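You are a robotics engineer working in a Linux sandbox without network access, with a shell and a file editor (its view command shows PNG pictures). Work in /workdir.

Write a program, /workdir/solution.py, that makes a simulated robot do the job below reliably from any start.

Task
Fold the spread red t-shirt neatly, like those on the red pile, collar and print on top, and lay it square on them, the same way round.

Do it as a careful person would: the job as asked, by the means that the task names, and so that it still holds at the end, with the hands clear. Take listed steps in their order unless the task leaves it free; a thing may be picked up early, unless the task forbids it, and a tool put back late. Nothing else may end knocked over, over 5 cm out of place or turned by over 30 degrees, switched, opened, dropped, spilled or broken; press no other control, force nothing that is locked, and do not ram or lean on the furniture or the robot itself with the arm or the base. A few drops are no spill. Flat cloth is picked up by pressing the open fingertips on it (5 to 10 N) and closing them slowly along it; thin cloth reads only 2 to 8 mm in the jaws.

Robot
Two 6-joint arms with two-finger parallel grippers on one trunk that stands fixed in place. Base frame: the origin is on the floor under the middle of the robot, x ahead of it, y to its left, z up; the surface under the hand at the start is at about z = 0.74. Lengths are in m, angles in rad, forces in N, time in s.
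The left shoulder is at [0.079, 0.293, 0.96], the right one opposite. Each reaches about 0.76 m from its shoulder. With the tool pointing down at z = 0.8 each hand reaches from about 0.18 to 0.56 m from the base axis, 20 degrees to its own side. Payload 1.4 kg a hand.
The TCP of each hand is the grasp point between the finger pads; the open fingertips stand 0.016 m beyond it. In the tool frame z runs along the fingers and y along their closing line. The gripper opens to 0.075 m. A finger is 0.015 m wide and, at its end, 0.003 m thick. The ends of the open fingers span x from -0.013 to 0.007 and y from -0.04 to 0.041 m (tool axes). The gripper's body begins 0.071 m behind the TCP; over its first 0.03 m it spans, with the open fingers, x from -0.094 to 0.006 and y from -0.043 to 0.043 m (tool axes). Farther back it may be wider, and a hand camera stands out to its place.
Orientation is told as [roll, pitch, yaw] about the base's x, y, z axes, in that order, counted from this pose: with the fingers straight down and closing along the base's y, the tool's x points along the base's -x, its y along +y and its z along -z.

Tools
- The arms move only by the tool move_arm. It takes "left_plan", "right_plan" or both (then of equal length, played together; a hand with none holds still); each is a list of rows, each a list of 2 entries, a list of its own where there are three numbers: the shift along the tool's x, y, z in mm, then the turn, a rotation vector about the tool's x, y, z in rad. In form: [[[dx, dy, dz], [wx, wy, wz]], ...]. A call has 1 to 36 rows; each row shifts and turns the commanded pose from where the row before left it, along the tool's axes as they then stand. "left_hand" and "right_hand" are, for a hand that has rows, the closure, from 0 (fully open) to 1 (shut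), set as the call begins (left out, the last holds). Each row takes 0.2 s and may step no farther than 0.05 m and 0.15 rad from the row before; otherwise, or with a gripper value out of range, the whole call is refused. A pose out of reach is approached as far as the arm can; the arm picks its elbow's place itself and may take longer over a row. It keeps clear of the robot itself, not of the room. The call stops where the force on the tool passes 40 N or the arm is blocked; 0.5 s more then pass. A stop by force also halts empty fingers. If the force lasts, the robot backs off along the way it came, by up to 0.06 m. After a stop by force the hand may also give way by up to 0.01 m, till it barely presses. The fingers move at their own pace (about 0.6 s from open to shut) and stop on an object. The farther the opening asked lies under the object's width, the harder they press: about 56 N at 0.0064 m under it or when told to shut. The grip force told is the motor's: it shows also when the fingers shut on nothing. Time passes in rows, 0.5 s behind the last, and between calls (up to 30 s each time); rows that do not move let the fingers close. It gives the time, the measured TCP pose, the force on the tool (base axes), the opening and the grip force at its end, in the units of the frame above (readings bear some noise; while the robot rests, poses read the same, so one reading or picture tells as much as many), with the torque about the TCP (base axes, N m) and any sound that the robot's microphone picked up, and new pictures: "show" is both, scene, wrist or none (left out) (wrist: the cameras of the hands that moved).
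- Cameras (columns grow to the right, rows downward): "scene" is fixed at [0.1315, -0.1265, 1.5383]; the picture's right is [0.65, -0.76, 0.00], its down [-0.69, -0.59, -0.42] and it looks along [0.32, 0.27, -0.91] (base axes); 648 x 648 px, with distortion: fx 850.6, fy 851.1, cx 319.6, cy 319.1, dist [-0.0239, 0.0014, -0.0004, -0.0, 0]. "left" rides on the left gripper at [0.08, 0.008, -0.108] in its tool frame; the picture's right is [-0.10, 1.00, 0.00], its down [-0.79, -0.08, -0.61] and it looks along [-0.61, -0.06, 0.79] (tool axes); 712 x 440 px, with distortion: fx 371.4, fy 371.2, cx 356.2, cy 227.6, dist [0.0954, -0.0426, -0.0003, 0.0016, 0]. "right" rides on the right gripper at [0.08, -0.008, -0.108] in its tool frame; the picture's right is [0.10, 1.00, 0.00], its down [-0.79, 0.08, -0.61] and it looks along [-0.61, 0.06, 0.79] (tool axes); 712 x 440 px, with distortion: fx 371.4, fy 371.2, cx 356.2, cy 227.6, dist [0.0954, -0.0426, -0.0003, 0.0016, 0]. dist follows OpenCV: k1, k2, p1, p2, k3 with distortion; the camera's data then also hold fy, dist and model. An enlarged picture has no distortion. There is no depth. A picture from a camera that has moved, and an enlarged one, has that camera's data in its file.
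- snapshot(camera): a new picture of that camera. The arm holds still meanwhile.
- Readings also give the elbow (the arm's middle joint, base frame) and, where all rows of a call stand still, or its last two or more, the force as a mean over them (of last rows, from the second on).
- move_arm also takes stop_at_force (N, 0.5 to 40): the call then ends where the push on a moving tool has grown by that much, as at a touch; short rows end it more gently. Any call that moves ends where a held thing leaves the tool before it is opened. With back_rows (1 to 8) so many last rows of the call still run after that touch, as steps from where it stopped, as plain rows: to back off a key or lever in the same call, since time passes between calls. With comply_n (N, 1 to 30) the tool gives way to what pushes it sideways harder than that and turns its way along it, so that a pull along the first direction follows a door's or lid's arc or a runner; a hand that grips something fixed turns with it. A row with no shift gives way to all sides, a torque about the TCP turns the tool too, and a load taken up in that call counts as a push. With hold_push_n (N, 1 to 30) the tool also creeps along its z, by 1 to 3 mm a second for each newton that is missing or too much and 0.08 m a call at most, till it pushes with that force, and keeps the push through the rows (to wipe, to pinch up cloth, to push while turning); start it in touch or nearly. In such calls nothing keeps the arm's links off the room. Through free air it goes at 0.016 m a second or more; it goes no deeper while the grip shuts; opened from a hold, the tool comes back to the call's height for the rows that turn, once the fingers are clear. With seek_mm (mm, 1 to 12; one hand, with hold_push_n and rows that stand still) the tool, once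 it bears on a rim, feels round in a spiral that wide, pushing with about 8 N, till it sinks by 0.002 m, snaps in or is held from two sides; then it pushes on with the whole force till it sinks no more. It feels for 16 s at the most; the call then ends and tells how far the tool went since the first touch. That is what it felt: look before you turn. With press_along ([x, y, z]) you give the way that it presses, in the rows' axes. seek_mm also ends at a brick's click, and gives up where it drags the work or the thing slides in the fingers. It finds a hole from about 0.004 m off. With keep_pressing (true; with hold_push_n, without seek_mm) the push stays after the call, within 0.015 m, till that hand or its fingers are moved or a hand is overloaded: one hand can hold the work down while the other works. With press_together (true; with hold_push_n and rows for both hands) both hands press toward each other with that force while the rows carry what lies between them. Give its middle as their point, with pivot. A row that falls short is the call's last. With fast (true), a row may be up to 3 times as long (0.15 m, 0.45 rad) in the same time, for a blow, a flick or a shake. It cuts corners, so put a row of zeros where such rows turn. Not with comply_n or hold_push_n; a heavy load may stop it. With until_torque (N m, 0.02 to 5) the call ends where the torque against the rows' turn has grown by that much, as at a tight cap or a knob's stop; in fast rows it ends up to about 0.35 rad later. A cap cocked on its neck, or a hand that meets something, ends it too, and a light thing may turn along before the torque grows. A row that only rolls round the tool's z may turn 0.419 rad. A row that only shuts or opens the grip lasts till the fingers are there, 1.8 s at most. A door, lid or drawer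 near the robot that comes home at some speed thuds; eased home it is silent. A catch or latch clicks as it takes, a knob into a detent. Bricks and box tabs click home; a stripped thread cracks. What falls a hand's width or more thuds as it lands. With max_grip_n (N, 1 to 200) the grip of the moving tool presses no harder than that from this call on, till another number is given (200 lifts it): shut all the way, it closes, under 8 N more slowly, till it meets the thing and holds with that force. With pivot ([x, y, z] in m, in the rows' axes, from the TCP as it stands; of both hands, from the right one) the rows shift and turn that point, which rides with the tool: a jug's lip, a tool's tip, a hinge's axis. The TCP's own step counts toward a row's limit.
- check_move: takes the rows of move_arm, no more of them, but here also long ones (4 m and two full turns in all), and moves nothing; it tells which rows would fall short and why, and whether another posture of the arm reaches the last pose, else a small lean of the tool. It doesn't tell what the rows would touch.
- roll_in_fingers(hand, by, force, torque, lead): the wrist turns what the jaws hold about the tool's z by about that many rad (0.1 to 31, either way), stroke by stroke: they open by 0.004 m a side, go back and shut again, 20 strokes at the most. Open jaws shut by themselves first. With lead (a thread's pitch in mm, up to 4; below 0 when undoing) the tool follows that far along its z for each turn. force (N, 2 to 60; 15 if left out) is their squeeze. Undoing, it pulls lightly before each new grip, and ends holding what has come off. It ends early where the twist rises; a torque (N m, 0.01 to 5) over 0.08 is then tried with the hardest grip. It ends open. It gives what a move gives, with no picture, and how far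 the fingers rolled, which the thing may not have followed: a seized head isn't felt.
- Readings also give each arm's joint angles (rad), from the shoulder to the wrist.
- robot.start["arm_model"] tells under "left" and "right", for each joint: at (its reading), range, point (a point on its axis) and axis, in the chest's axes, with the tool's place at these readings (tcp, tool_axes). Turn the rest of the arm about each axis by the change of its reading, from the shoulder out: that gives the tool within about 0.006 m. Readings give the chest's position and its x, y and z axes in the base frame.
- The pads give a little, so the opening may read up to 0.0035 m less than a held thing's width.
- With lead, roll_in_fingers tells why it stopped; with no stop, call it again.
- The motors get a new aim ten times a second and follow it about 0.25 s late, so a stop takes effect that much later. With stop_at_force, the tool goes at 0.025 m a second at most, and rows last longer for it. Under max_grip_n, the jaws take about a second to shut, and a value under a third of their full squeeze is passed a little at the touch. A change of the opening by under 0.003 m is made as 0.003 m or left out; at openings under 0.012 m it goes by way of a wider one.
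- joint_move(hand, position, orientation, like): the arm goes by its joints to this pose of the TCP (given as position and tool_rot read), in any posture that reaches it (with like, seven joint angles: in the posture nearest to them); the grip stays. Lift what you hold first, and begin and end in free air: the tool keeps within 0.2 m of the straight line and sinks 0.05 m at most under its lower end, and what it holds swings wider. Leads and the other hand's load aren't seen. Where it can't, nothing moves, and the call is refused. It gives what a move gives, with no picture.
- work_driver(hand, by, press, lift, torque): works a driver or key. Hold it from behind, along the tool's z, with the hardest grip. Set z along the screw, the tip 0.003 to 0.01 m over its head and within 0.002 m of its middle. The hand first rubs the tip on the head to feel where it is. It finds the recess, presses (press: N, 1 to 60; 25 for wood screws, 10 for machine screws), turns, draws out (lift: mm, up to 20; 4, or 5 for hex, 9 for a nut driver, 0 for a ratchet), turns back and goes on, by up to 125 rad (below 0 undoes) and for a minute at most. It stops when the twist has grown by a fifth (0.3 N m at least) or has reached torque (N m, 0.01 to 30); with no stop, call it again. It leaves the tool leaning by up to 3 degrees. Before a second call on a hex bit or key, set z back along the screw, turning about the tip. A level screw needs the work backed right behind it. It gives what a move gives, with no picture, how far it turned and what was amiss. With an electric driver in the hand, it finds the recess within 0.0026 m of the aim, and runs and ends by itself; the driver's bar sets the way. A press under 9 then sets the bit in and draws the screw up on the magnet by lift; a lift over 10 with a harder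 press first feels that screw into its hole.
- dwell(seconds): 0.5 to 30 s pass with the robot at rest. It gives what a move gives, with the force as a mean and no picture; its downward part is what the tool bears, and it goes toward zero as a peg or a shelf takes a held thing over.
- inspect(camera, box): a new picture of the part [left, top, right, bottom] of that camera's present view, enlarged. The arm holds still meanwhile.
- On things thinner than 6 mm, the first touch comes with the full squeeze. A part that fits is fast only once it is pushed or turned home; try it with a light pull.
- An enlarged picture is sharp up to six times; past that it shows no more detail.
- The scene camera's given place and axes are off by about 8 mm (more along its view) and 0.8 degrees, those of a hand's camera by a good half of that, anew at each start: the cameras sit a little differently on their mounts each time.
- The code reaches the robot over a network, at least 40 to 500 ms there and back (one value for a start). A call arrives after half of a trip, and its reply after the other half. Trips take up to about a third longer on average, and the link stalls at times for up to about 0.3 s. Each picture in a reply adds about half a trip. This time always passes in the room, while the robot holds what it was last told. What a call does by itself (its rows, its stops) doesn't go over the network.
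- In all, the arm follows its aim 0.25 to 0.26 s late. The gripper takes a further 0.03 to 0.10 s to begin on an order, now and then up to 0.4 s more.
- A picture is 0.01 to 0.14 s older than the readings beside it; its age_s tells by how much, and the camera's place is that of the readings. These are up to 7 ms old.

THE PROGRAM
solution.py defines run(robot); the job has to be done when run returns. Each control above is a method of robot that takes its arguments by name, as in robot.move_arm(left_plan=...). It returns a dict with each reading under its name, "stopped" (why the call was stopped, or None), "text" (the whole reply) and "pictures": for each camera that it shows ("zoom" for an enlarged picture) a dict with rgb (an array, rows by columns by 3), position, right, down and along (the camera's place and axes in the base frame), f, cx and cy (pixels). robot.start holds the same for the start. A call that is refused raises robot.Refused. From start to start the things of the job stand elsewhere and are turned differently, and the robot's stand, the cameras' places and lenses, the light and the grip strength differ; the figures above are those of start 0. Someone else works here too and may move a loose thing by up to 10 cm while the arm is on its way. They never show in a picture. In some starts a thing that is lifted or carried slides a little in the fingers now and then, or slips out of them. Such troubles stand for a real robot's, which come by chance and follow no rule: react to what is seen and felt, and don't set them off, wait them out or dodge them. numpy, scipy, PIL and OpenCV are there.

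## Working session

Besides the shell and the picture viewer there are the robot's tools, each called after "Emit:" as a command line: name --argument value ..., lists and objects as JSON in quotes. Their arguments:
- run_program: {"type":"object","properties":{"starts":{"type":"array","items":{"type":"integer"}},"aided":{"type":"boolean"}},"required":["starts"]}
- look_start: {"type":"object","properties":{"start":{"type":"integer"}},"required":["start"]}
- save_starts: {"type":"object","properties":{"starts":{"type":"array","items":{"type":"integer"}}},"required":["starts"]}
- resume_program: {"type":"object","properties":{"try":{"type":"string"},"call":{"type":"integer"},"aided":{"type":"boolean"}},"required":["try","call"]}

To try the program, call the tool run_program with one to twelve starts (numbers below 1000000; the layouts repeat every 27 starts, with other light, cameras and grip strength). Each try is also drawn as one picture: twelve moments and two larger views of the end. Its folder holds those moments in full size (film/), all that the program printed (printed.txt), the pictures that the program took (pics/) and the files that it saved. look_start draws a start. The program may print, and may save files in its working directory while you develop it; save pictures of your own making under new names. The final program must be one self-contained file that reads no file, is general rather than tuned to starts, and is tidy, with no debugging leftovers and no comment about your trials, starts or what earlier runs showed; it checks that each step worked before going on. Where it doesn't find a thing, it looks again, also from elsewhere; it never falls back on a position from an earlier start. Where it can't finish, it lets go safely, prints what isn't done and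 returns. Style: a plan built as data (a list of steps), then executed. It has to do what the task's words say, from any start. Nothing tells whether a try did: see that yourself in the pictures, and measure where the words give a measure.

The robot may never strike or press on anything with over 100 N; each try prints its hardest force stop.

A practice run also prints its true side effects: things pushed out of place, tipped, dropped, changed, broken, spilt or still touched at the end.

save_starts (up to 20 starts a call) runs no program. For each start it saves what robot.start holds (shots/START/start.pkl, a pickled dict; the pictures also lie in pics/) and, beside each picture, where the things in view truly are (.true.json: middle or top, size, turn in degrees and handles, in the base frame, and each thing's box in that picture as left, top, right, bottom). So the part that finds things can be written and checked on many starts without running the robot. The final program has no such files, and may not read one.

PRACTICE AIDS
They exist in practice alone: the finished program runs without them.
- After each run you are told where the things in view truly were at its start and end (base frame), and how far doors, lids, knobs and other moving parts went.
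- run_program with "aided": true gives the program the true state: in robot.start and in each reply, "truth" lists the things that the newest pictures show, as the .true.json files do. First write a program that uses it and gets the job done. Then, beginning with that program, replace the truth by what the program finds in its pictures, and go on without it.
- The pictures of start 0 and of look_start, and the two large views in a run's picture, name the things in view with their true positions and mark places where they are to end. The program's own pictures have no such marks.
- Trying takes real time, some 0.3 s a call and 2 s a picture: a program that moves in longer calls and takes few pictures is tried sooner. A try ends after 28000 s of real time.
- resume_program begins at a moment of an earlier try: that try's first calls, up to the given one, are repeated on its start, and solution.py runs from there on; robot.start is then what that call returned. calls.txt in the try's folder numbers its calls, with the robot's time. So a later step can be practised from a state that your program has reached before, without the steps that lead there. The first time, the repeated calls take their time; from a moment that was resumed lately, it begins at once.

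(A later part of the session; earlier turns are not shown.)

```bash
cd /workdir && ls && ls dev && wc -l src/*.py && cat src/a_motion.py
```

```text
dev
mk.sh
pics
runs
shots
solution.py
src
start0
a.png
acts.py
all_scene.png
base.py
cal.py
cal2.py
cal3.py
cal4.py
cal5.py
cal6.py
cal7.py
cat.py
devlib.py
dstat.py
dstat2.py
dstat3.py
dstat4.py
e1.py
e10.py
e2.py
e3.py
e4.py
e5.py
e6.py
e7.py
e8.py
e9.py
est.py
exp1.py
fem.py
fitcol.py
fr.py
fstat.py
gv.py
hang.py
hstat.py
kin.py
kstat.py
lib.py
lim.py
m.png
m1.png
m2.png
m3.png
mock.py
mock2.py
mont.py
motion.py
near.py
old_job.py
old_job2.py
old_job3.py
old_job_029.py
old_motion_029.py
old_vision_029.py
pinches.py
pstat.py
pv.py
seq.py
short.py
si.py
sk.py
sk2.py
stage.py
t_cal.py
t_lim.py
t_pile.py
t_pile2.py
t_plan.py
t_spots.py
t_tips.py
t_track.py
t_track2.py
t_x.py
thr.py
thr2.py
tops.py
track.npy
track2.npy
tstat.py
vis.py
wrap.py
  317 src/a_motion.py
  305 src/b_vision.py
  633 src/c_job.py
 1255 total
"""Folds the spread t-shirt and lays it on the pile.

The shirt lies on its face. Both sides are folded in, then the hem up to the collar. The packet is
turned round on the table, taken by its crease and draped on the pile, which turns its front up.
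The pile stands out of the left hand's reach, so it is pushed nearer for that, and back afterward.
"""

from collections import namedtuple

import cv2
import numpy as np
from scipy.ndimage import map_coordinates
from scipy.spatial.transform import Rotation

HANDS = ("left", "right")
TABLE_Z = 0.74
MAX_GAP = 0.075
TIP = np.array([-0.003, 0.0, 0.016])        # middle of the fingertips, in tool axes
PLATE_FRONT, PLATE_LOW, PLATE_TOP = 0.165, 0.80, 0.868   # the plate that carries the arms
LAG = np.tile([0.003, 0.010, 0.007, 0.004, 0.005, 0.004], 2)   # by which friction holds each joint back

# Balls that cover an arm: link (upper arm, forearm, wrist, hand), centre in its axes, radius.
BALLS = [(0, .13, 0, 0, .04), (0, .26, 0, 0, .055),
         (1, .077, 0, .02, .037), (1, .14, 0, .035, .04), (1, .2, 0, 0, .035),
         (2, .005, 0, 0, .048), (2, .04, 0, -.08, .03), (2, .071, 0, -.075, .037),
         (2, .046, 0, -.006, .03),
         (3, -.046, 0, -.152, .035), (3, -.046, 0, -.115, .032),
         (3, -.08, .032, -.084, .02), (3, -.08, -.032, -.084, .02),
         (3, -.008, .028, -.08, .018), (3, -.008, -.028, -.08, .018),
         (3, .085, 0, -.108, .02), (3, .035, 0, -.12, .01),
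         (3, 0, .025, -.04, .014), (3, 0, -.025, -.04, .014), (3, 0, 0, 0, .015)]
RADII = np.array([ball[4] for ball in BALLS])
BULKY = slice(0, 17)                        # all but the fingers


class Failure(Exception):
    """A step could not be done."""


class Setback(Failure):
    """A step went wrong, but it can be begun again."""


def turn(vector):
    return Rotation.from_rotvec(vector).as_matrix()


def turn_vector(matrix):
    return Rotation.from_matrix(matrix).as_rotvec()


def wrap(angle):
    return (angle + np.pi) % (2 * np.pi) - np.pi


def unit(angle):
    return np.array([np.cos(angle), np.sin(angle)])


def spin(angle):
    return np.array([unit(angle), unit(angle + np.pi / 2)]).T


def attitude(R):
    """Yaw of the closing line, its slope (lean), and the tool's tilt about it."""
    return np.stack([np.arctan2(-R[..., 0, 1], R[..., 1, 1]),
                     np.arcsin(np.clip(R[..., 2, 1], -1, 1)),
                     np.arctan2(-R[..., 2, 0], -R[..., 2, 2])], -1)


# ---------------------------------------------------------------- moving the arms

class Goal:
    """Where the fingertips are wanted, in which attitude, and how much each part matters."""

    def __init__(self, place, z, yaw=0.0, lean=0.0, tilt=0.0, care=(1.0, 1.0, 1.0), firm=1.0):
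        self.tip = np.array([place[0], place[1], z], float)
        self.angles = np.array([yaw, lean, tilt], float)
        self.care = np.array(care, float)
        self.firm = firm


class Arm:
    """Forward kinematics of one arm, for many postures at once."""

    JOINTS = [0, 1, 3, 4, 5, 6]

    def __init__(self, model, chest):
        self.at, self.range, point, axis = (np.array(model[key], float)[self.JOINTS]
                                            for key in ("at", "range", "point", "axis"))
        self.point = point + chest
        axis /= np.linalg.norm(axis, axis=1)[:, None]
        self.cross = np.array([np.cross(np.eye(3), a) for a in axis])
        self.tcp = np.array(model["tcp"]) + chest
        self.axes = Rotation.from_matrix(np.array(model["tool_axes"]).T).as_matrix()
        self.offset = np.zeros(6)           # what the true joint angles have over their readings
        p, pitch = self.point, axis[3]
        frames = []
        for origin, x in ((p[1], p[2] - p[1]), (p[2], p[3] - p[2]),
                          (p[3], axis[4] * np.sign(axis[4] @ (p[4] - p[3])))):
            x = x / np.linalg.norm(x)
            frames.append((origin, np.c_[x, pitch, np.cross(x, pitch)]))
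        frames.append((self.tcp, self.axes))
        self.balls = np.array([frames[b[0]][0] + frames[b[0]][1] @ b[1:4] for b in BALLS])
        self.ball_joint = np.array([(1, 2, 3, 5)[b[0]] for b in BALLS])

    def place(self, postures):
        """Fingertips, tool axes and ball centres for each row of joint angles."""
        n = len(postures)
        R, t = np.tile(np.eye(3), (n, 1, 1)), np.zeros((n, 3))
        balls = np.empty((n, len(BALLS), 3))
        for i, K in enumerate(self.cross):
            a = (postures[:, i] - self.at[i])[:, None, None]
            Q = np.eye(3) + np.sin(a) * K + (1 - np.cos(a)) * (K @ K)
            t = t + np.einsum("nij,nj->ni", R, self.point[i] - Q @ self.point[i])
            R = R @ Q
            mine = self.ball_joint == i
            balls[:, mine] = np.einsum("nij,kj->nki", R, self.balls[mine]) + t[:, None]
        return R @ (self.tcp + self.axes @ TIP) + t, R @ self.axes, balls

    def pose(self, joints):
        tip, R, _ = self.place(joints[None])
        return tip[0], R[0]


class Planner:
    """Finds postures of both arms that meet their goals and keep clear of everything else."""

    def __init__(self, start):
        chest = np.array(start["chest position"])
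        self.arms = {h: Arm(start["arm_model"][h], chest) for h in HANDS}
        self.obstacles = []                 # boxes as (middle, half size)

    @staticmethod
    def joints(q, hand):
        return q[..., :6] if hand == "left" else q[..., 6:]

    def pose(self, q, hand):
        """Where the fingertips truly are at these readings, and the tool's axes."""
        arm = self.arms[hand]
        return arm.pose(self.joints(q, hand) + arm.offset)

    def _misfit(self, q, goals, before, stay):
        parts, balls = [stay * (q - before)], []
        for hand, arm in self.arms.items():
            joints = self.joints(q, hand)
            tip, R, centres = arm.place(joints + arm.offset)
            balls.append(centres)
            goal = goals.get(hand)
            if goal is None:
                parts.append(300 * (joints - self.joints(before, hand)))
                continue
            parts += [400 * goal.firm * (tip - goal.tip), goal.care * wrap(attitude(R) - goal.angles)]
            slack = np.minimum(joints - arm.range[:, 0], arm.range[:, 1] - joints)
            parts.append(40 * np.minimum(slack - 0.1, 0))
            parts.append([1.5, 10] * np.minimum(joints[:, 2:3] - [1.0, 0.62], 0))
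            # The robot guards its plate by the readings, so they have to keep clear of it as well.
            x, z = np.minimum(centres, arm.place(joints)[2])[:, 2:, 0], centres[:, 2:, 2]
            off = np.stack([x - PLATE_FRONT, np.maximum(z - PLATE_TOP, PLATE_LOW - z)], -1)
            parts.append(200 * np.minimum(self._outside(off) - RADII[2:] - 0.015, 0))
            parts.append(200 * np.minimum(centres[:, BULKY, 2] - RADII[BULKY] - TABLE_Z - 0.02, 0))
            for middle, half in self.obstacles:
                off = np.abs(centres[:, BULKY] - middle) - half
                parts.append(200 * np.minimum(self._outside(off) - RADII[BULKY] - 0.012, 0))
        apart = np.linalg.norm(balls[0][:, :, None] - balls[1][:, None], axis=-1)
        apart = apart - RADII[:, None] - RADII[None]
        parts.append(200 * np.minimum(apart.min(axis=2) - 0.035, 0))
        return np.hstack(parts)

    @staticmethod
    def _outside(off):
        return np.linalg.norm(np.maximum(off, 0), axis=-1) + np.minimum(off.max(axis=-1), 0)

    def solve(self, goals, before, stay=0.3):
        """The twelve joint angles, near those before, that fit the goals best."""
        q, damping = before.copy(), 1.0
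        for _ in range(60):
            r = self._misfit(np.vstack([q, q + 1e-5 * np.eye(12)]), goals, before, stay)
            J = (r[1:] - r[0]).T / 1e-5
            tries = damping * np.array([0.03, 0.3, 3.0, 30.0, 300.0, 3000.0])
            steps = np.array([np.linalg.solve(J.T @ J + d * np.eye(12), -J.T @ r[0]) for d in tries])
            steps *= np.minimum(1, 0.3 / (np.abs(steps).max(axis=1, keepdims=True) + 1e-12))
            costs = (self._misfit(q + steps, goals, before, stay) ** 2).sum(axis=1)
            best = costs.argmin()
            if costs[best] > r[0] @ r[0] - 1e-5:
                break
            q, damping = q + steps[best], float(np.clip(tries[best], 0.1, 1e3))
        return q

    def route(self, waypoints, q, stride):
        """Postures along straight lines through the waypoints (each a goal for the same hands)."""
        postures, last = [], None
        for goals in waypoints:
            here = {h: self.pose(q, h) for h in goals}
            begin = {h: last[h].angles if last else attitude(here[h][1]) for h in goals}
            count = max(max(np.linalg.norm(g.tip - here[h][0]) / stride,
                            abs(g.angles[0] - begin[h][0]) / 0.3,
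                            np.linalg.norm(g.angles[1:] - begin[h][1:]) / 0.14) for h, g in goals.items())
            count = max(1, int(np.ceil(count - 0.05)))
            for i in range(1, count + 1):
                s = i / count
                between = {h: Goal((1 - s) * here[h][0] + s * g.tip, (1 - s) * here[h][0][2] + s * g.tip[2],
                                   *(begin[h] + s * (g.angles - begin[h])), care=g.care, firm=g.firm)
                           for h, g in goals.items()}
                q = self.solve(between, q, stay=0.3 if i < count else 0.1)
                postures.append(q)
            last = goals
        return postures


class Body:
    """Moves the real arms along planned routes and keeps the latest readings."""

    def __init__(self, robot):
        self.robot = robot
        self.reading = robot.start
        self.planner = Planner(robot.start)
        self.way = np.zeros(12)             # the way that each joint moved last
        self.aim = {h: self.commanded(self.posture(), h) for h in HANDS}
        self.shut = dict.fromkeys(HANDS, False)

    def posture(self):
        return np.concatenate([np.array(self.reading[h + "_joint angles"])[Arm.JOINTS] for h in HANDS])

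    def commanded(self, q, hand):
        """The TCP and tool axes that the robot reckons for these joint angles."""
        tip, R = self.planner.arms[hand].pose(self.planner.joints(q, hand))
        return tip - R @ TIP, R

    def pose(self, hand):
        return self.planner.pose(self.posture(), hand)

    def tip(self, hand):
        return self.pose(hand)[0]

    def gap(self, hand):
        return self.reading[hand + "_finger_gap"]

    def here(self, hand, shift=(0, 0), rise=0.0, **options):
        """A goal at, or near, where the hand is now."""
        tip, R = self.pose(hand)
        return Goal(tip[:2] + shift, tip[2] + rise, *attitude(R), **options)

    def send(self, rows, gaps=None, **options):
        """One call of move_arm. Tells whether it ran to its end."""
        for hand, gap in (gaps or {}).items():
            options[hand + "_hand"] = float(np.clip(1 - gap / MAX_GAP, 0, 1))
            self.shut[hand] = gap == 0
        self.reading = self.robot.move_arm(**{h + "_plan": r for h, r in rows.items()}, **options)
        done = not self.reading["stopped"] and "out of reach" not in self.reading["text"]
        for hand in rows:
            p, R = self.aim[hand]
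            if done and "hold_push_n" in options:
                way = R @ options.get("press_along", [0, 0, 1])
                self.aim[hand] = p + way * ((self.commanded(self.posture(), hand)[0] - p) @ way + 0.003), R
            else:
                (p1, R1), gain = self.commanded(self.posture() + LAG * self.way, hand), 0.6 if done else 1.0
                self.aim[hand] = p + gain * (p1 - p), R @ turn(gain * turn_vector(R.T @ R1))
        return done

    def wait(self, hands, count=1, **options):
        return self.send({h: [[[0, 0, 0], [0, 0, 0]]] * count for h in hands}, **options)

    def play(self, poses, show="none", **options):
        """Commands equally long lists of (TCP, axes), one for each moving hand."""
        rows, ends = {h: [] for h in poses}, []
        now = {h: self.aim[h] for h in poses}
        for step in zip(*poses.values()):
            step = dict(zip(poses, step))
            shift = {h: p - now[h][0] for h, (p, R) in step.items()}
            twist = {h: turn_vector(now[h][1].T @ R) for h, (p, R) in step.items()}
            count = int(max(max(np.linalg.norm(shift[h]) / 0.049, np.linalg.norm(twist[h]) / 0.148)
                            for h in step)) + 1
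            for i in range(count):
                ends.append({})
                for h in step:
                    p, R = now[h]
                    rows[h].append([(1000 * (R @ turn(twist[h] * i / count)).T @ shift[h] / count).tolist(),
                                    (twist[h] / count).tolist()])
                    ends[-1][h] = p + shift[h] * (i + 1) / count, R @ turn(twist[h] * (i + 1) / count)
            now = step
        for i in range(0, len(ends), 36):
            self.aim.update(ends[i:i + 36][-1])
            if not self.send({h: r[i:i + 36] for h, r in rows.items()},
                             show=show if i + 36 >= len(ends) else "none", **options):
                return False
        return True

    def move(self, waypoints, stride=0.045, **options):
        """Goes through the waypoints, leading each joint by its lag. Tells whether it got through."""
        if isinstance(waypoints, dict):
            waypoints = [waypoints]
        last, poses = self.posture(), {h: [] for h in waypoints[0]}
        for q in self.planner.route(waypoints, last, stride):
            self.way = np.clip(self.way + (q - last) / 0.004, -1, 1)
            last = q
            for hand in poses:
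                poses[hand].append(self.commanded(q + LAG * self.way, hand))
        return self.play(poses, **options)

    def shove(self, waypoints, stride, **options):
        """Like move, for hands that bear on something: what the command is ahead of them stays."""
        first = self.posture()
        postures = self.planner.route(waypoints, first, stride)
        poses = {}
        for hand in waypoints[0]:
            (p0, R0), (p, R) = self.commanded(first, hand), self.aim[hand]
            poses[hand] = [(pi + p - p0, R @ R0.T @ Ri) for pi, Ri in (self.commanded(q, hand) for q in postures)]
        return self.play(poses, **options)

    def settle(self, goals, within=0.003, **options):
        """Makes up for what the soft joints leave short of these goals. Tells what is left."""
        for tried in range(3):
            error = max(np.linalg.norm(g.tip - self.tip(h)) for h, g in goals.items())
            if error < within * (1 + tried / 2) or tried == 2:
                return error
            self.move(goals, **options)
```

```bash
cd /workdir && cat src/b_vision.py
```

```text
# ---------------------------------------------------------------- shapes

CELL = 0.005
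GRID = np.stack(np.meshgrid(np.arange(-0.1, 1.1, CELL), np.arange(-1.0, 0.8, CELL), indexing="ij"), -1)

# Half of the spread shirt's outline, as (along, across) from the middle of the hem.
HALF_OUTLINE = np.array([(0, .182), (.29, .182), (.275, .219), (.375, .278), (.452, .148),
                         (.485, .066), (.498, .057), (.487, .03), (.484, 0)])
SHOULDER = 0.47                             # from the hem to where a side fold meets the shoulder
OPEN = 1.0                                  # stands for a fold line that is not there yet


def outline_distances():
    """A map of the signed distance to the spread shirt's outline, in steps of 1 mm."""
    corners = np.vstack([HALF_OUTLINE, HALF_OUTLINE[-2::-1] * [1, -1]]) + [0.2, 0.45]
    inside = cv2.fillPoly(np.zeros((900, 900), np.uint8), [np.int32(corners[:, ::-1] * 1000)], 1)
    depth = [cv2.distanceTransform(m, cv2.DIST_L2, cv2.DIST_MASK_PRECISE) for m in (1 - inside, inside)]
    return cv2.GaussianBlur(depth[0] - depth[1], (0, 0), 1.0) / 1000


OUTLINE = outline_distances()


class Shape:
    """Something flat that lies on the table: place, heading and sizes in one vector, and its heights."""

    def __init__(self, values, heights):
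        self.values = np.array(values, float)
        self.heights = heights

    @property
    def heading(self):
        return self.values[2]

    @property
    def sizes(self):
        return self.values[3:]

    def at(self, along, across=0.0):
        return self.values[:2] + spin(self.heading) @ [along, across]

    def own(self, points):
        return (points - self.values[:2]) @ spin(self.heading)

    def changed(self, values):
        return type(self)(values, self.heights)

    def moved(self, middle, heading):
        """The same shape with its middle and heading as given."""
        return self.changed([*(middle - self.MIDDLE * unit(heading)), heading, *self.sizes])

    def toward(self, other, share):
        """The same shape, this share of the way to the other's place and heading."""
        return self.moved(self.middle + share * (other.middle - self.middle),
                          self.heading + share * (other.heading - self.heading))

    @property
    def middle(self):
        return self.at(self.MIDDLE)

    def distances(self):
        """How far outside of the shape each cell of the grid lies."""
        return self.distance(GRID.reshape(-1, 2)).reshape(GRID.shape[:2])


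class Shirt(Shape):
    """The shirt at full length. Sizes: its left and its right fold line, each at hem and shoulder."""

    MIDDLE = 0.255

    def edge(self, side, along):
        """How far from the centre line that side is folded."""
        hem, shoulder = self.sizes[:2] if side > 0 else self.sizes[2:]
        return hem + (shoulder - hem) * along / SHOULDER

    def distance(self, points):
        along, across = self.own(points).T
        spread = map_coordinates(OUTLINE, [along * 1000 + 200, across * 1000 + 450], order=1, mode="nearest")
        return np.max([spread, across - self.edge(1, along), -across - self.edge(-1, along)], axis=0)

    def spread(self):
        return np.where(self.sizes < OPEN / 2, 0.01, 0.0)


class Packet(Shape):
    """A folded shirt or a pile of them, headed toward the collar. Sizes: length, width and flare."""

    MIDDLE = 0.0
    ROUNDING = 0.01

    def edge(self, along):
        """Half the width there."""
        return (self.sizes[1] + self.sizes[2] * along) / 2

    def distance(self, points):
        along, across = self.own(points).T
        off = np.c_[np.abs(along) - self.sizes[0] / 2, np.abs(across) - self.edge(along)] + self.ROUNDING
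        return np.linalg.norm(np.maximum(off, 0), axis=1) + np.minimum(off.max(axis=1), 0) - self.ROUNDING

    def spread(self):
        return np.array([0.015, 0.015, 0.05])


# ---------------------------------------------------------------- seeing

def fit(misfit, guess, spread, weight, scales=(0.02, 0.008, 0.004, 0.003)):
    """Robust least squares: the values, each within about its spread of the guess, of least misfit."""
    free = np.diag(spread)[spread > 0]
    x = np.zeros(len(free))
    for scale in scales:
        for _ in range(3):
            r = misfit(guess + x @ free)
            J = np.array([misfit(guess + x @ free + 0.01 * step) - r for step in free]).T / 0.01
            w = weight * scale ** 2 / (scale ** 2 + r ** 2) ** 2
            x -= np.linalg.solve(J.T @ (w[:, None] * J) + np.eye(len(x)), J.T @ (w * r) + x)
    return guess + x @ free


class View:
    """One picture: where it shows red cloth and bare table, and the sight lines along their border."""

    def __init__(self, eyes, name, picture, q):
        self.eyes, self.name, self.q = eyes, name, q
        self.told = np.array(picture["position"]), np.array([picture[k] for k in ("right", "down", "along")]).T
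        self.lens = np.array([[picture["f"], 0, picture["cx"]],
                              [0, picture.get("fy", picture["f"]), picture["cy"]], [0, 0, 1]])
        self.distortion = np.array(picture.get("dist", np.zeros(5)), float)
        colour = cv2.GaussianBlur(np.float32(picture["rgb"]), (0, 0), 1.0)
        red, green = colour[..., 0], colour[..., 1]
        cloth = cv2.morphologyEx(np.uint8((red - green) / (red + 8) > 0.36), cv2.MORPH_OPEN, np.ones((3, 3)))
        borders = [c for c in cv2.findContours(cloth, cv2.RETR_EXTERNAL, cv2.CHAIN_APPROX_NONE)[0] if len(c) > 60]
        filled = cv2.drawContours(np.zeros_like(cloth), borders, -1, 1, cv2.FILLED)
        free = self._clear_of_arms(cloth.shape)
        bright = green > 0.5 * np.percentile(green[cloth == 0], 80)
        table = np.uint8(bright & (filled == 0) & free)
        self.kind = np.float32(filled & free) - table
        self.printed = np.float32(bright & (filled > cloth) & free)
        beside_table = cv2.dilate(cv2.erode(table, np.ones((3, 3))), np.ones((9, 9))) & free
        beside_table[:2] = beside_table[-2:] = beside_table[:, :2] = beside_table[:, -2:] = 0
        pixels = np.vstack([c[:, 0] for c in borders] + [np.zeros((1, 2), int)])
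        pixels = pixels[beside_table[pixels[:, 1], pixels[:, 0]] > 0][::5]
        self.lines = np.ones((len(pixels), 3))
        if len(pixels):
            self.lines[:, :2] = cv2.undistortPoints(np.float64(pixels[:, None]), self.lens, self.distortion)[:, 0]

    def _clear_of_arms(self, size):
        free = np.ones(size, np.uint8)
        for hand, arm in self.eyes.planner.arms.items():
            if hand != self.name:
                balls = arm.place((Planner.joints(self.q, hand) + arm.offset)[None])[2][0]
                pixels, depths = self.project(balls)
                for pixel, depth, radius in zip(pixels, depths, RADII):
                    if depth > 0.05 and np.abs(pixel).max() < 2000:
                        cv2.circle(free, np.int32(pixel).tolist(), int(self.lens[0, 0] * (radius + 0.025) / depth), 0, -1)
        return free > 0

    def camera(self, errors=None):
        """The camera's true place and axes, given the errors of its mount and of its arm's joints."""
        errors = self.eyes.errors[self.name] if errors is None else errors
        place, axes = self.told
        if self.name == "scene":
            return place + errors[:3], turn(errors[3:6]) @ axes
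        joints = Planner.joints(self.q, self.name)
        tips, (told, true), _ = self.eyes.planner.arms[self.name].place(np.array([joints, joints + errors[6:]]))
        return tips[1] + true @ (told.T @ (place - tips[0]) + errors[:3]), true @ turn(errors[3:6]) @ told.T @ axes

    def project(self, points):
        place, axes = self.camera()
        x, y, depth = np.moveaxis((points - place) @ axes, -1, 0)
        x, y = x / np.maximum(depth, 1e-3), y / np.maximum(depth, 1e-3)
        r2 = np.minimum(x * x + y * y, 1.6)
        gain = 1 + self.distortion[0] * r2 + self.distortion[1] * r2 ** 2
        return np.stack([x * gain, y * gain], -1) * self.lens.diagonal()[:2] + self.lens[:2, 2], depth

    def from_above(self, image, z):
        """What the image holds for each cell of the grid, taken to lie at that height."""
        pixels = np.float32(np.clip(self.project(np.dstack([GRID, np.full(GRID.shape[:2], z)]))[0], -9999, 9999))
        return cv2.remap(image, pixels[..., 0], pixels[..., 1], cv2.INTER_NEAREST)

    def border(self, heights, errors=None):
        """Where the border's sight lines cross each of these heights."""
        place, axes = self.camera(errors)
        lines = self.lines @ axes.T
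        slope = lines[:, :2] / np.minimum(lines[:, 2:], -0.05)
        return np.array([place[:2] + slope * (z - place[2]) for z in heights])


def clearance(shape, border):
    """By how much each sight line passes the shape; below zero where it cuts into it."""
    return shape.distance(border.reshape(-1, 2)).reshape(border.shape[:2]).min(axis=0)


class Eyes:
    """Calibrates the three cameras and both arms, and finds shapes in their pictures."""

    # Place and turn of a camera on its mount; for a hand also the offsets of its arm's joints.
    SCENE_SPREAD = np.array([0.009] * 3 + [0.012] * 3)
    HAND_SPREAD = np.array([0.004] * 3 + [0.006] * 3 + [0.01, 0.025, 0.03, 0.05, 0.05, 0.08])

    def __init__(self, body):
        self.body, self.planner = body, body.planner
        self.errors = {"scene": np.zeros(6), "left": np.zeros(12), "right": np.zeros(12)}

    def views(self):
        """The pictures that came with the latest reading."""
        pictures = self.body.reading.get("pictures") or {}
        return [View(self, name, picture, self.body.posture()) for name, picture in pictures.items()]

    def search(self, views, expected, reach, swing, others=()):
        """The shape at the place and heading, this near to the expected, that covers the red best.
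        None where too little of it would be red."""
        seen = np.sign(sum(v.from_above(v.kind, np.mean(expected.heights)) * (2 if v.name == "scene" else 1)
                           for v in views))
        for other in others:
            seen[other.distances() < 0.025] = 0
        half = 70
        patch = (np.stack(np.indices((2 * half + 1,) * 2), -1).reshape(-1, 2) - half) * CELL
        middles = GRID[half:-half, half:-half]
        best = (-np.inf, None)
        for heading in expected.heading + np.arange(-swing, swing + 0.01, 0.08):
            distance = expected.moved(np.zeros(2), heading).distance(patch).reshape(2 * half + 1, -1)
            score = cv2.matchTemplate(seen, np.float32(np.where(distance < 0, 1, -1.0 * (distance < 0.02))), cv2.TM_CCORR)
            away = np.linalg.norm(middles - expected.middle, axis=-1)
            score = np.where(away < reach, score - 50 * away, -np.inf)
            cell = np.unravel_index(score.argmax(), score.shape)
            best = max(best, (score[cell], expected.moved(middles[cell], heading)), key=lambda pair: pair[0])
        return best[1] if seen[best[1].distances() < 0].mean() > 0.4 else None

    def astray(self, views, shape, others=(), beyond=0.03):
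        """The area of cloth that the scene camera shows this far or farther outside the shapes."""
        outside = np.min([s.distances() for s in (shape, *others)], axis=0) > beyond
        return CELL ** 2 * sum((v.from_above(v.kind, shape.heights[-1])[outside] > 0).sum()
                               for v in views if v.name == "scene")

    def bare(self, views, shape):
        """The area well within the shape where the views show the bare table instead."""
        inside = shape.distances() < -0.015
        votes = sum(v.from_above(v.kind, shape.heights[0])[inside] * (2 if v.name == "scene" else 1) for v in views)
        return CELL ** 2 * np.sum(votes < -1)

    def printed(self, views, shape):
        """The largest area of print that any of the views shows on the shape."""
        inside = shape.distances() < -0.01
        return CELL ** 2 * max(v.from_above(v.printed, shape.heights[-1])[inside].sum() for v in views)

    def border(self, views, shape, others=(), within=0.05, focus=None):
        """The border lines that may belong to the shape, and how much each one counts."""
        borders, weights = [], []
        for view in views:
            border = view.border(shape.heights)
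            near = np.abs(clearance(shape, border))
            mine = near < within
            for other in others:
                mine &= near < np.abs(clearance(other, view.border(other.heights)))
            if focus is not None:
                mine &= np.linalg.norm(border[0] - focus[0], axis=1) < focus[1]
            place = view.camera()[0]
            slant = np.linalg.norm(border[0] - place[:2], axis=1) / (place[2] - TABLE_Z)
            borders.append(border[:, mine])
            weights.append(((0.3 if view.name == "scene" else 0.1) / (1 + slant ** 4))[mine])
        return np.concatenate(borders, axis=1), np.concatenate(weights)

    def refine(self, views, shape, others=(), spread=None, **options):
        """The shape fitted to the borders in the pictures, and the share of them that it meets."""
        border, weights = self.border(views, shape, others, **options)
        if len(weights) < 20:
            return shape, 0.0
        spread = np.r_[0.03, 0.03, 0.1, shape.spread()] if spread is None else spread
        shape = shape.changed(fit(lambda v: clearance(shape.changed(v), border), shape.values, spread, weights))
        return shape, weights @ (np.abs(clearance(shape, border)) < 0.008) / weights.sum()

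    def calibrate(self, views, shirt, others):
        """Finds the errors of cameras and joints with which all views of the spread shirt agree.
        Tells where the shirt lies, and the share of the borders that it meets."""
        parts = {"scene": slice(3, 9), "left": slice(9, 21), "right": slice(21, 33)}
        spread = np.r_[0.05, 0.05, 0.1, self.SCENE_SPREAD, self.HAND_SPREAD, self.HAND_SPREAD]
        mine, weights = [], []
        for view in views:
            border = view.border(shirt.heights)
            near = np.abs(clearance(shirt, border))
            keep = (near < 0.08) & (np.linalg.norm(border[0] - view.camera()[0][:2], axis=1) < 0.65)
            for other in others:
                keep &= near < np.abs(clearance(other, view.border(other.heights)))
            mine.append(keep)
            weights.append(np.full(keep.sum(), 0.3 if view.name == "scene" else 0.1))
        borders = {}

        def misfits(values):
            moved = shirt.changed([*values[:3], *shirt.sizes])
            for i, view in enumerate(views):
                errors = values[parts[view.name]]
                key = (i, errors.tobytes())
                if key not in borders:
                    borders[key] = view.border(shirt.heights, errors)[:, mine[i]]
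                yield clearance(moved, borders[key])

        values = fit(lambda v: np.concatenate(list(misfits(v))), np.r_[shirt.values[:3], np.zeros(30)],
                     spread, np.concatenate(weights), scales=(0.04, 0.02, 0.008, 0.004))
        self.errors = {name: values[part] for name, part in parts.items()}
        for hand, arm in self.planner.arms.items():
            arm.offset = self.errors[hand][6:]
        met = np.abs(np.concatenate(list(misfits(values)))) < 0.008
        return shirt.changed([*values[:3], *shirt.sizes]), np.average(met, weights=np.concatenate(weights))
```

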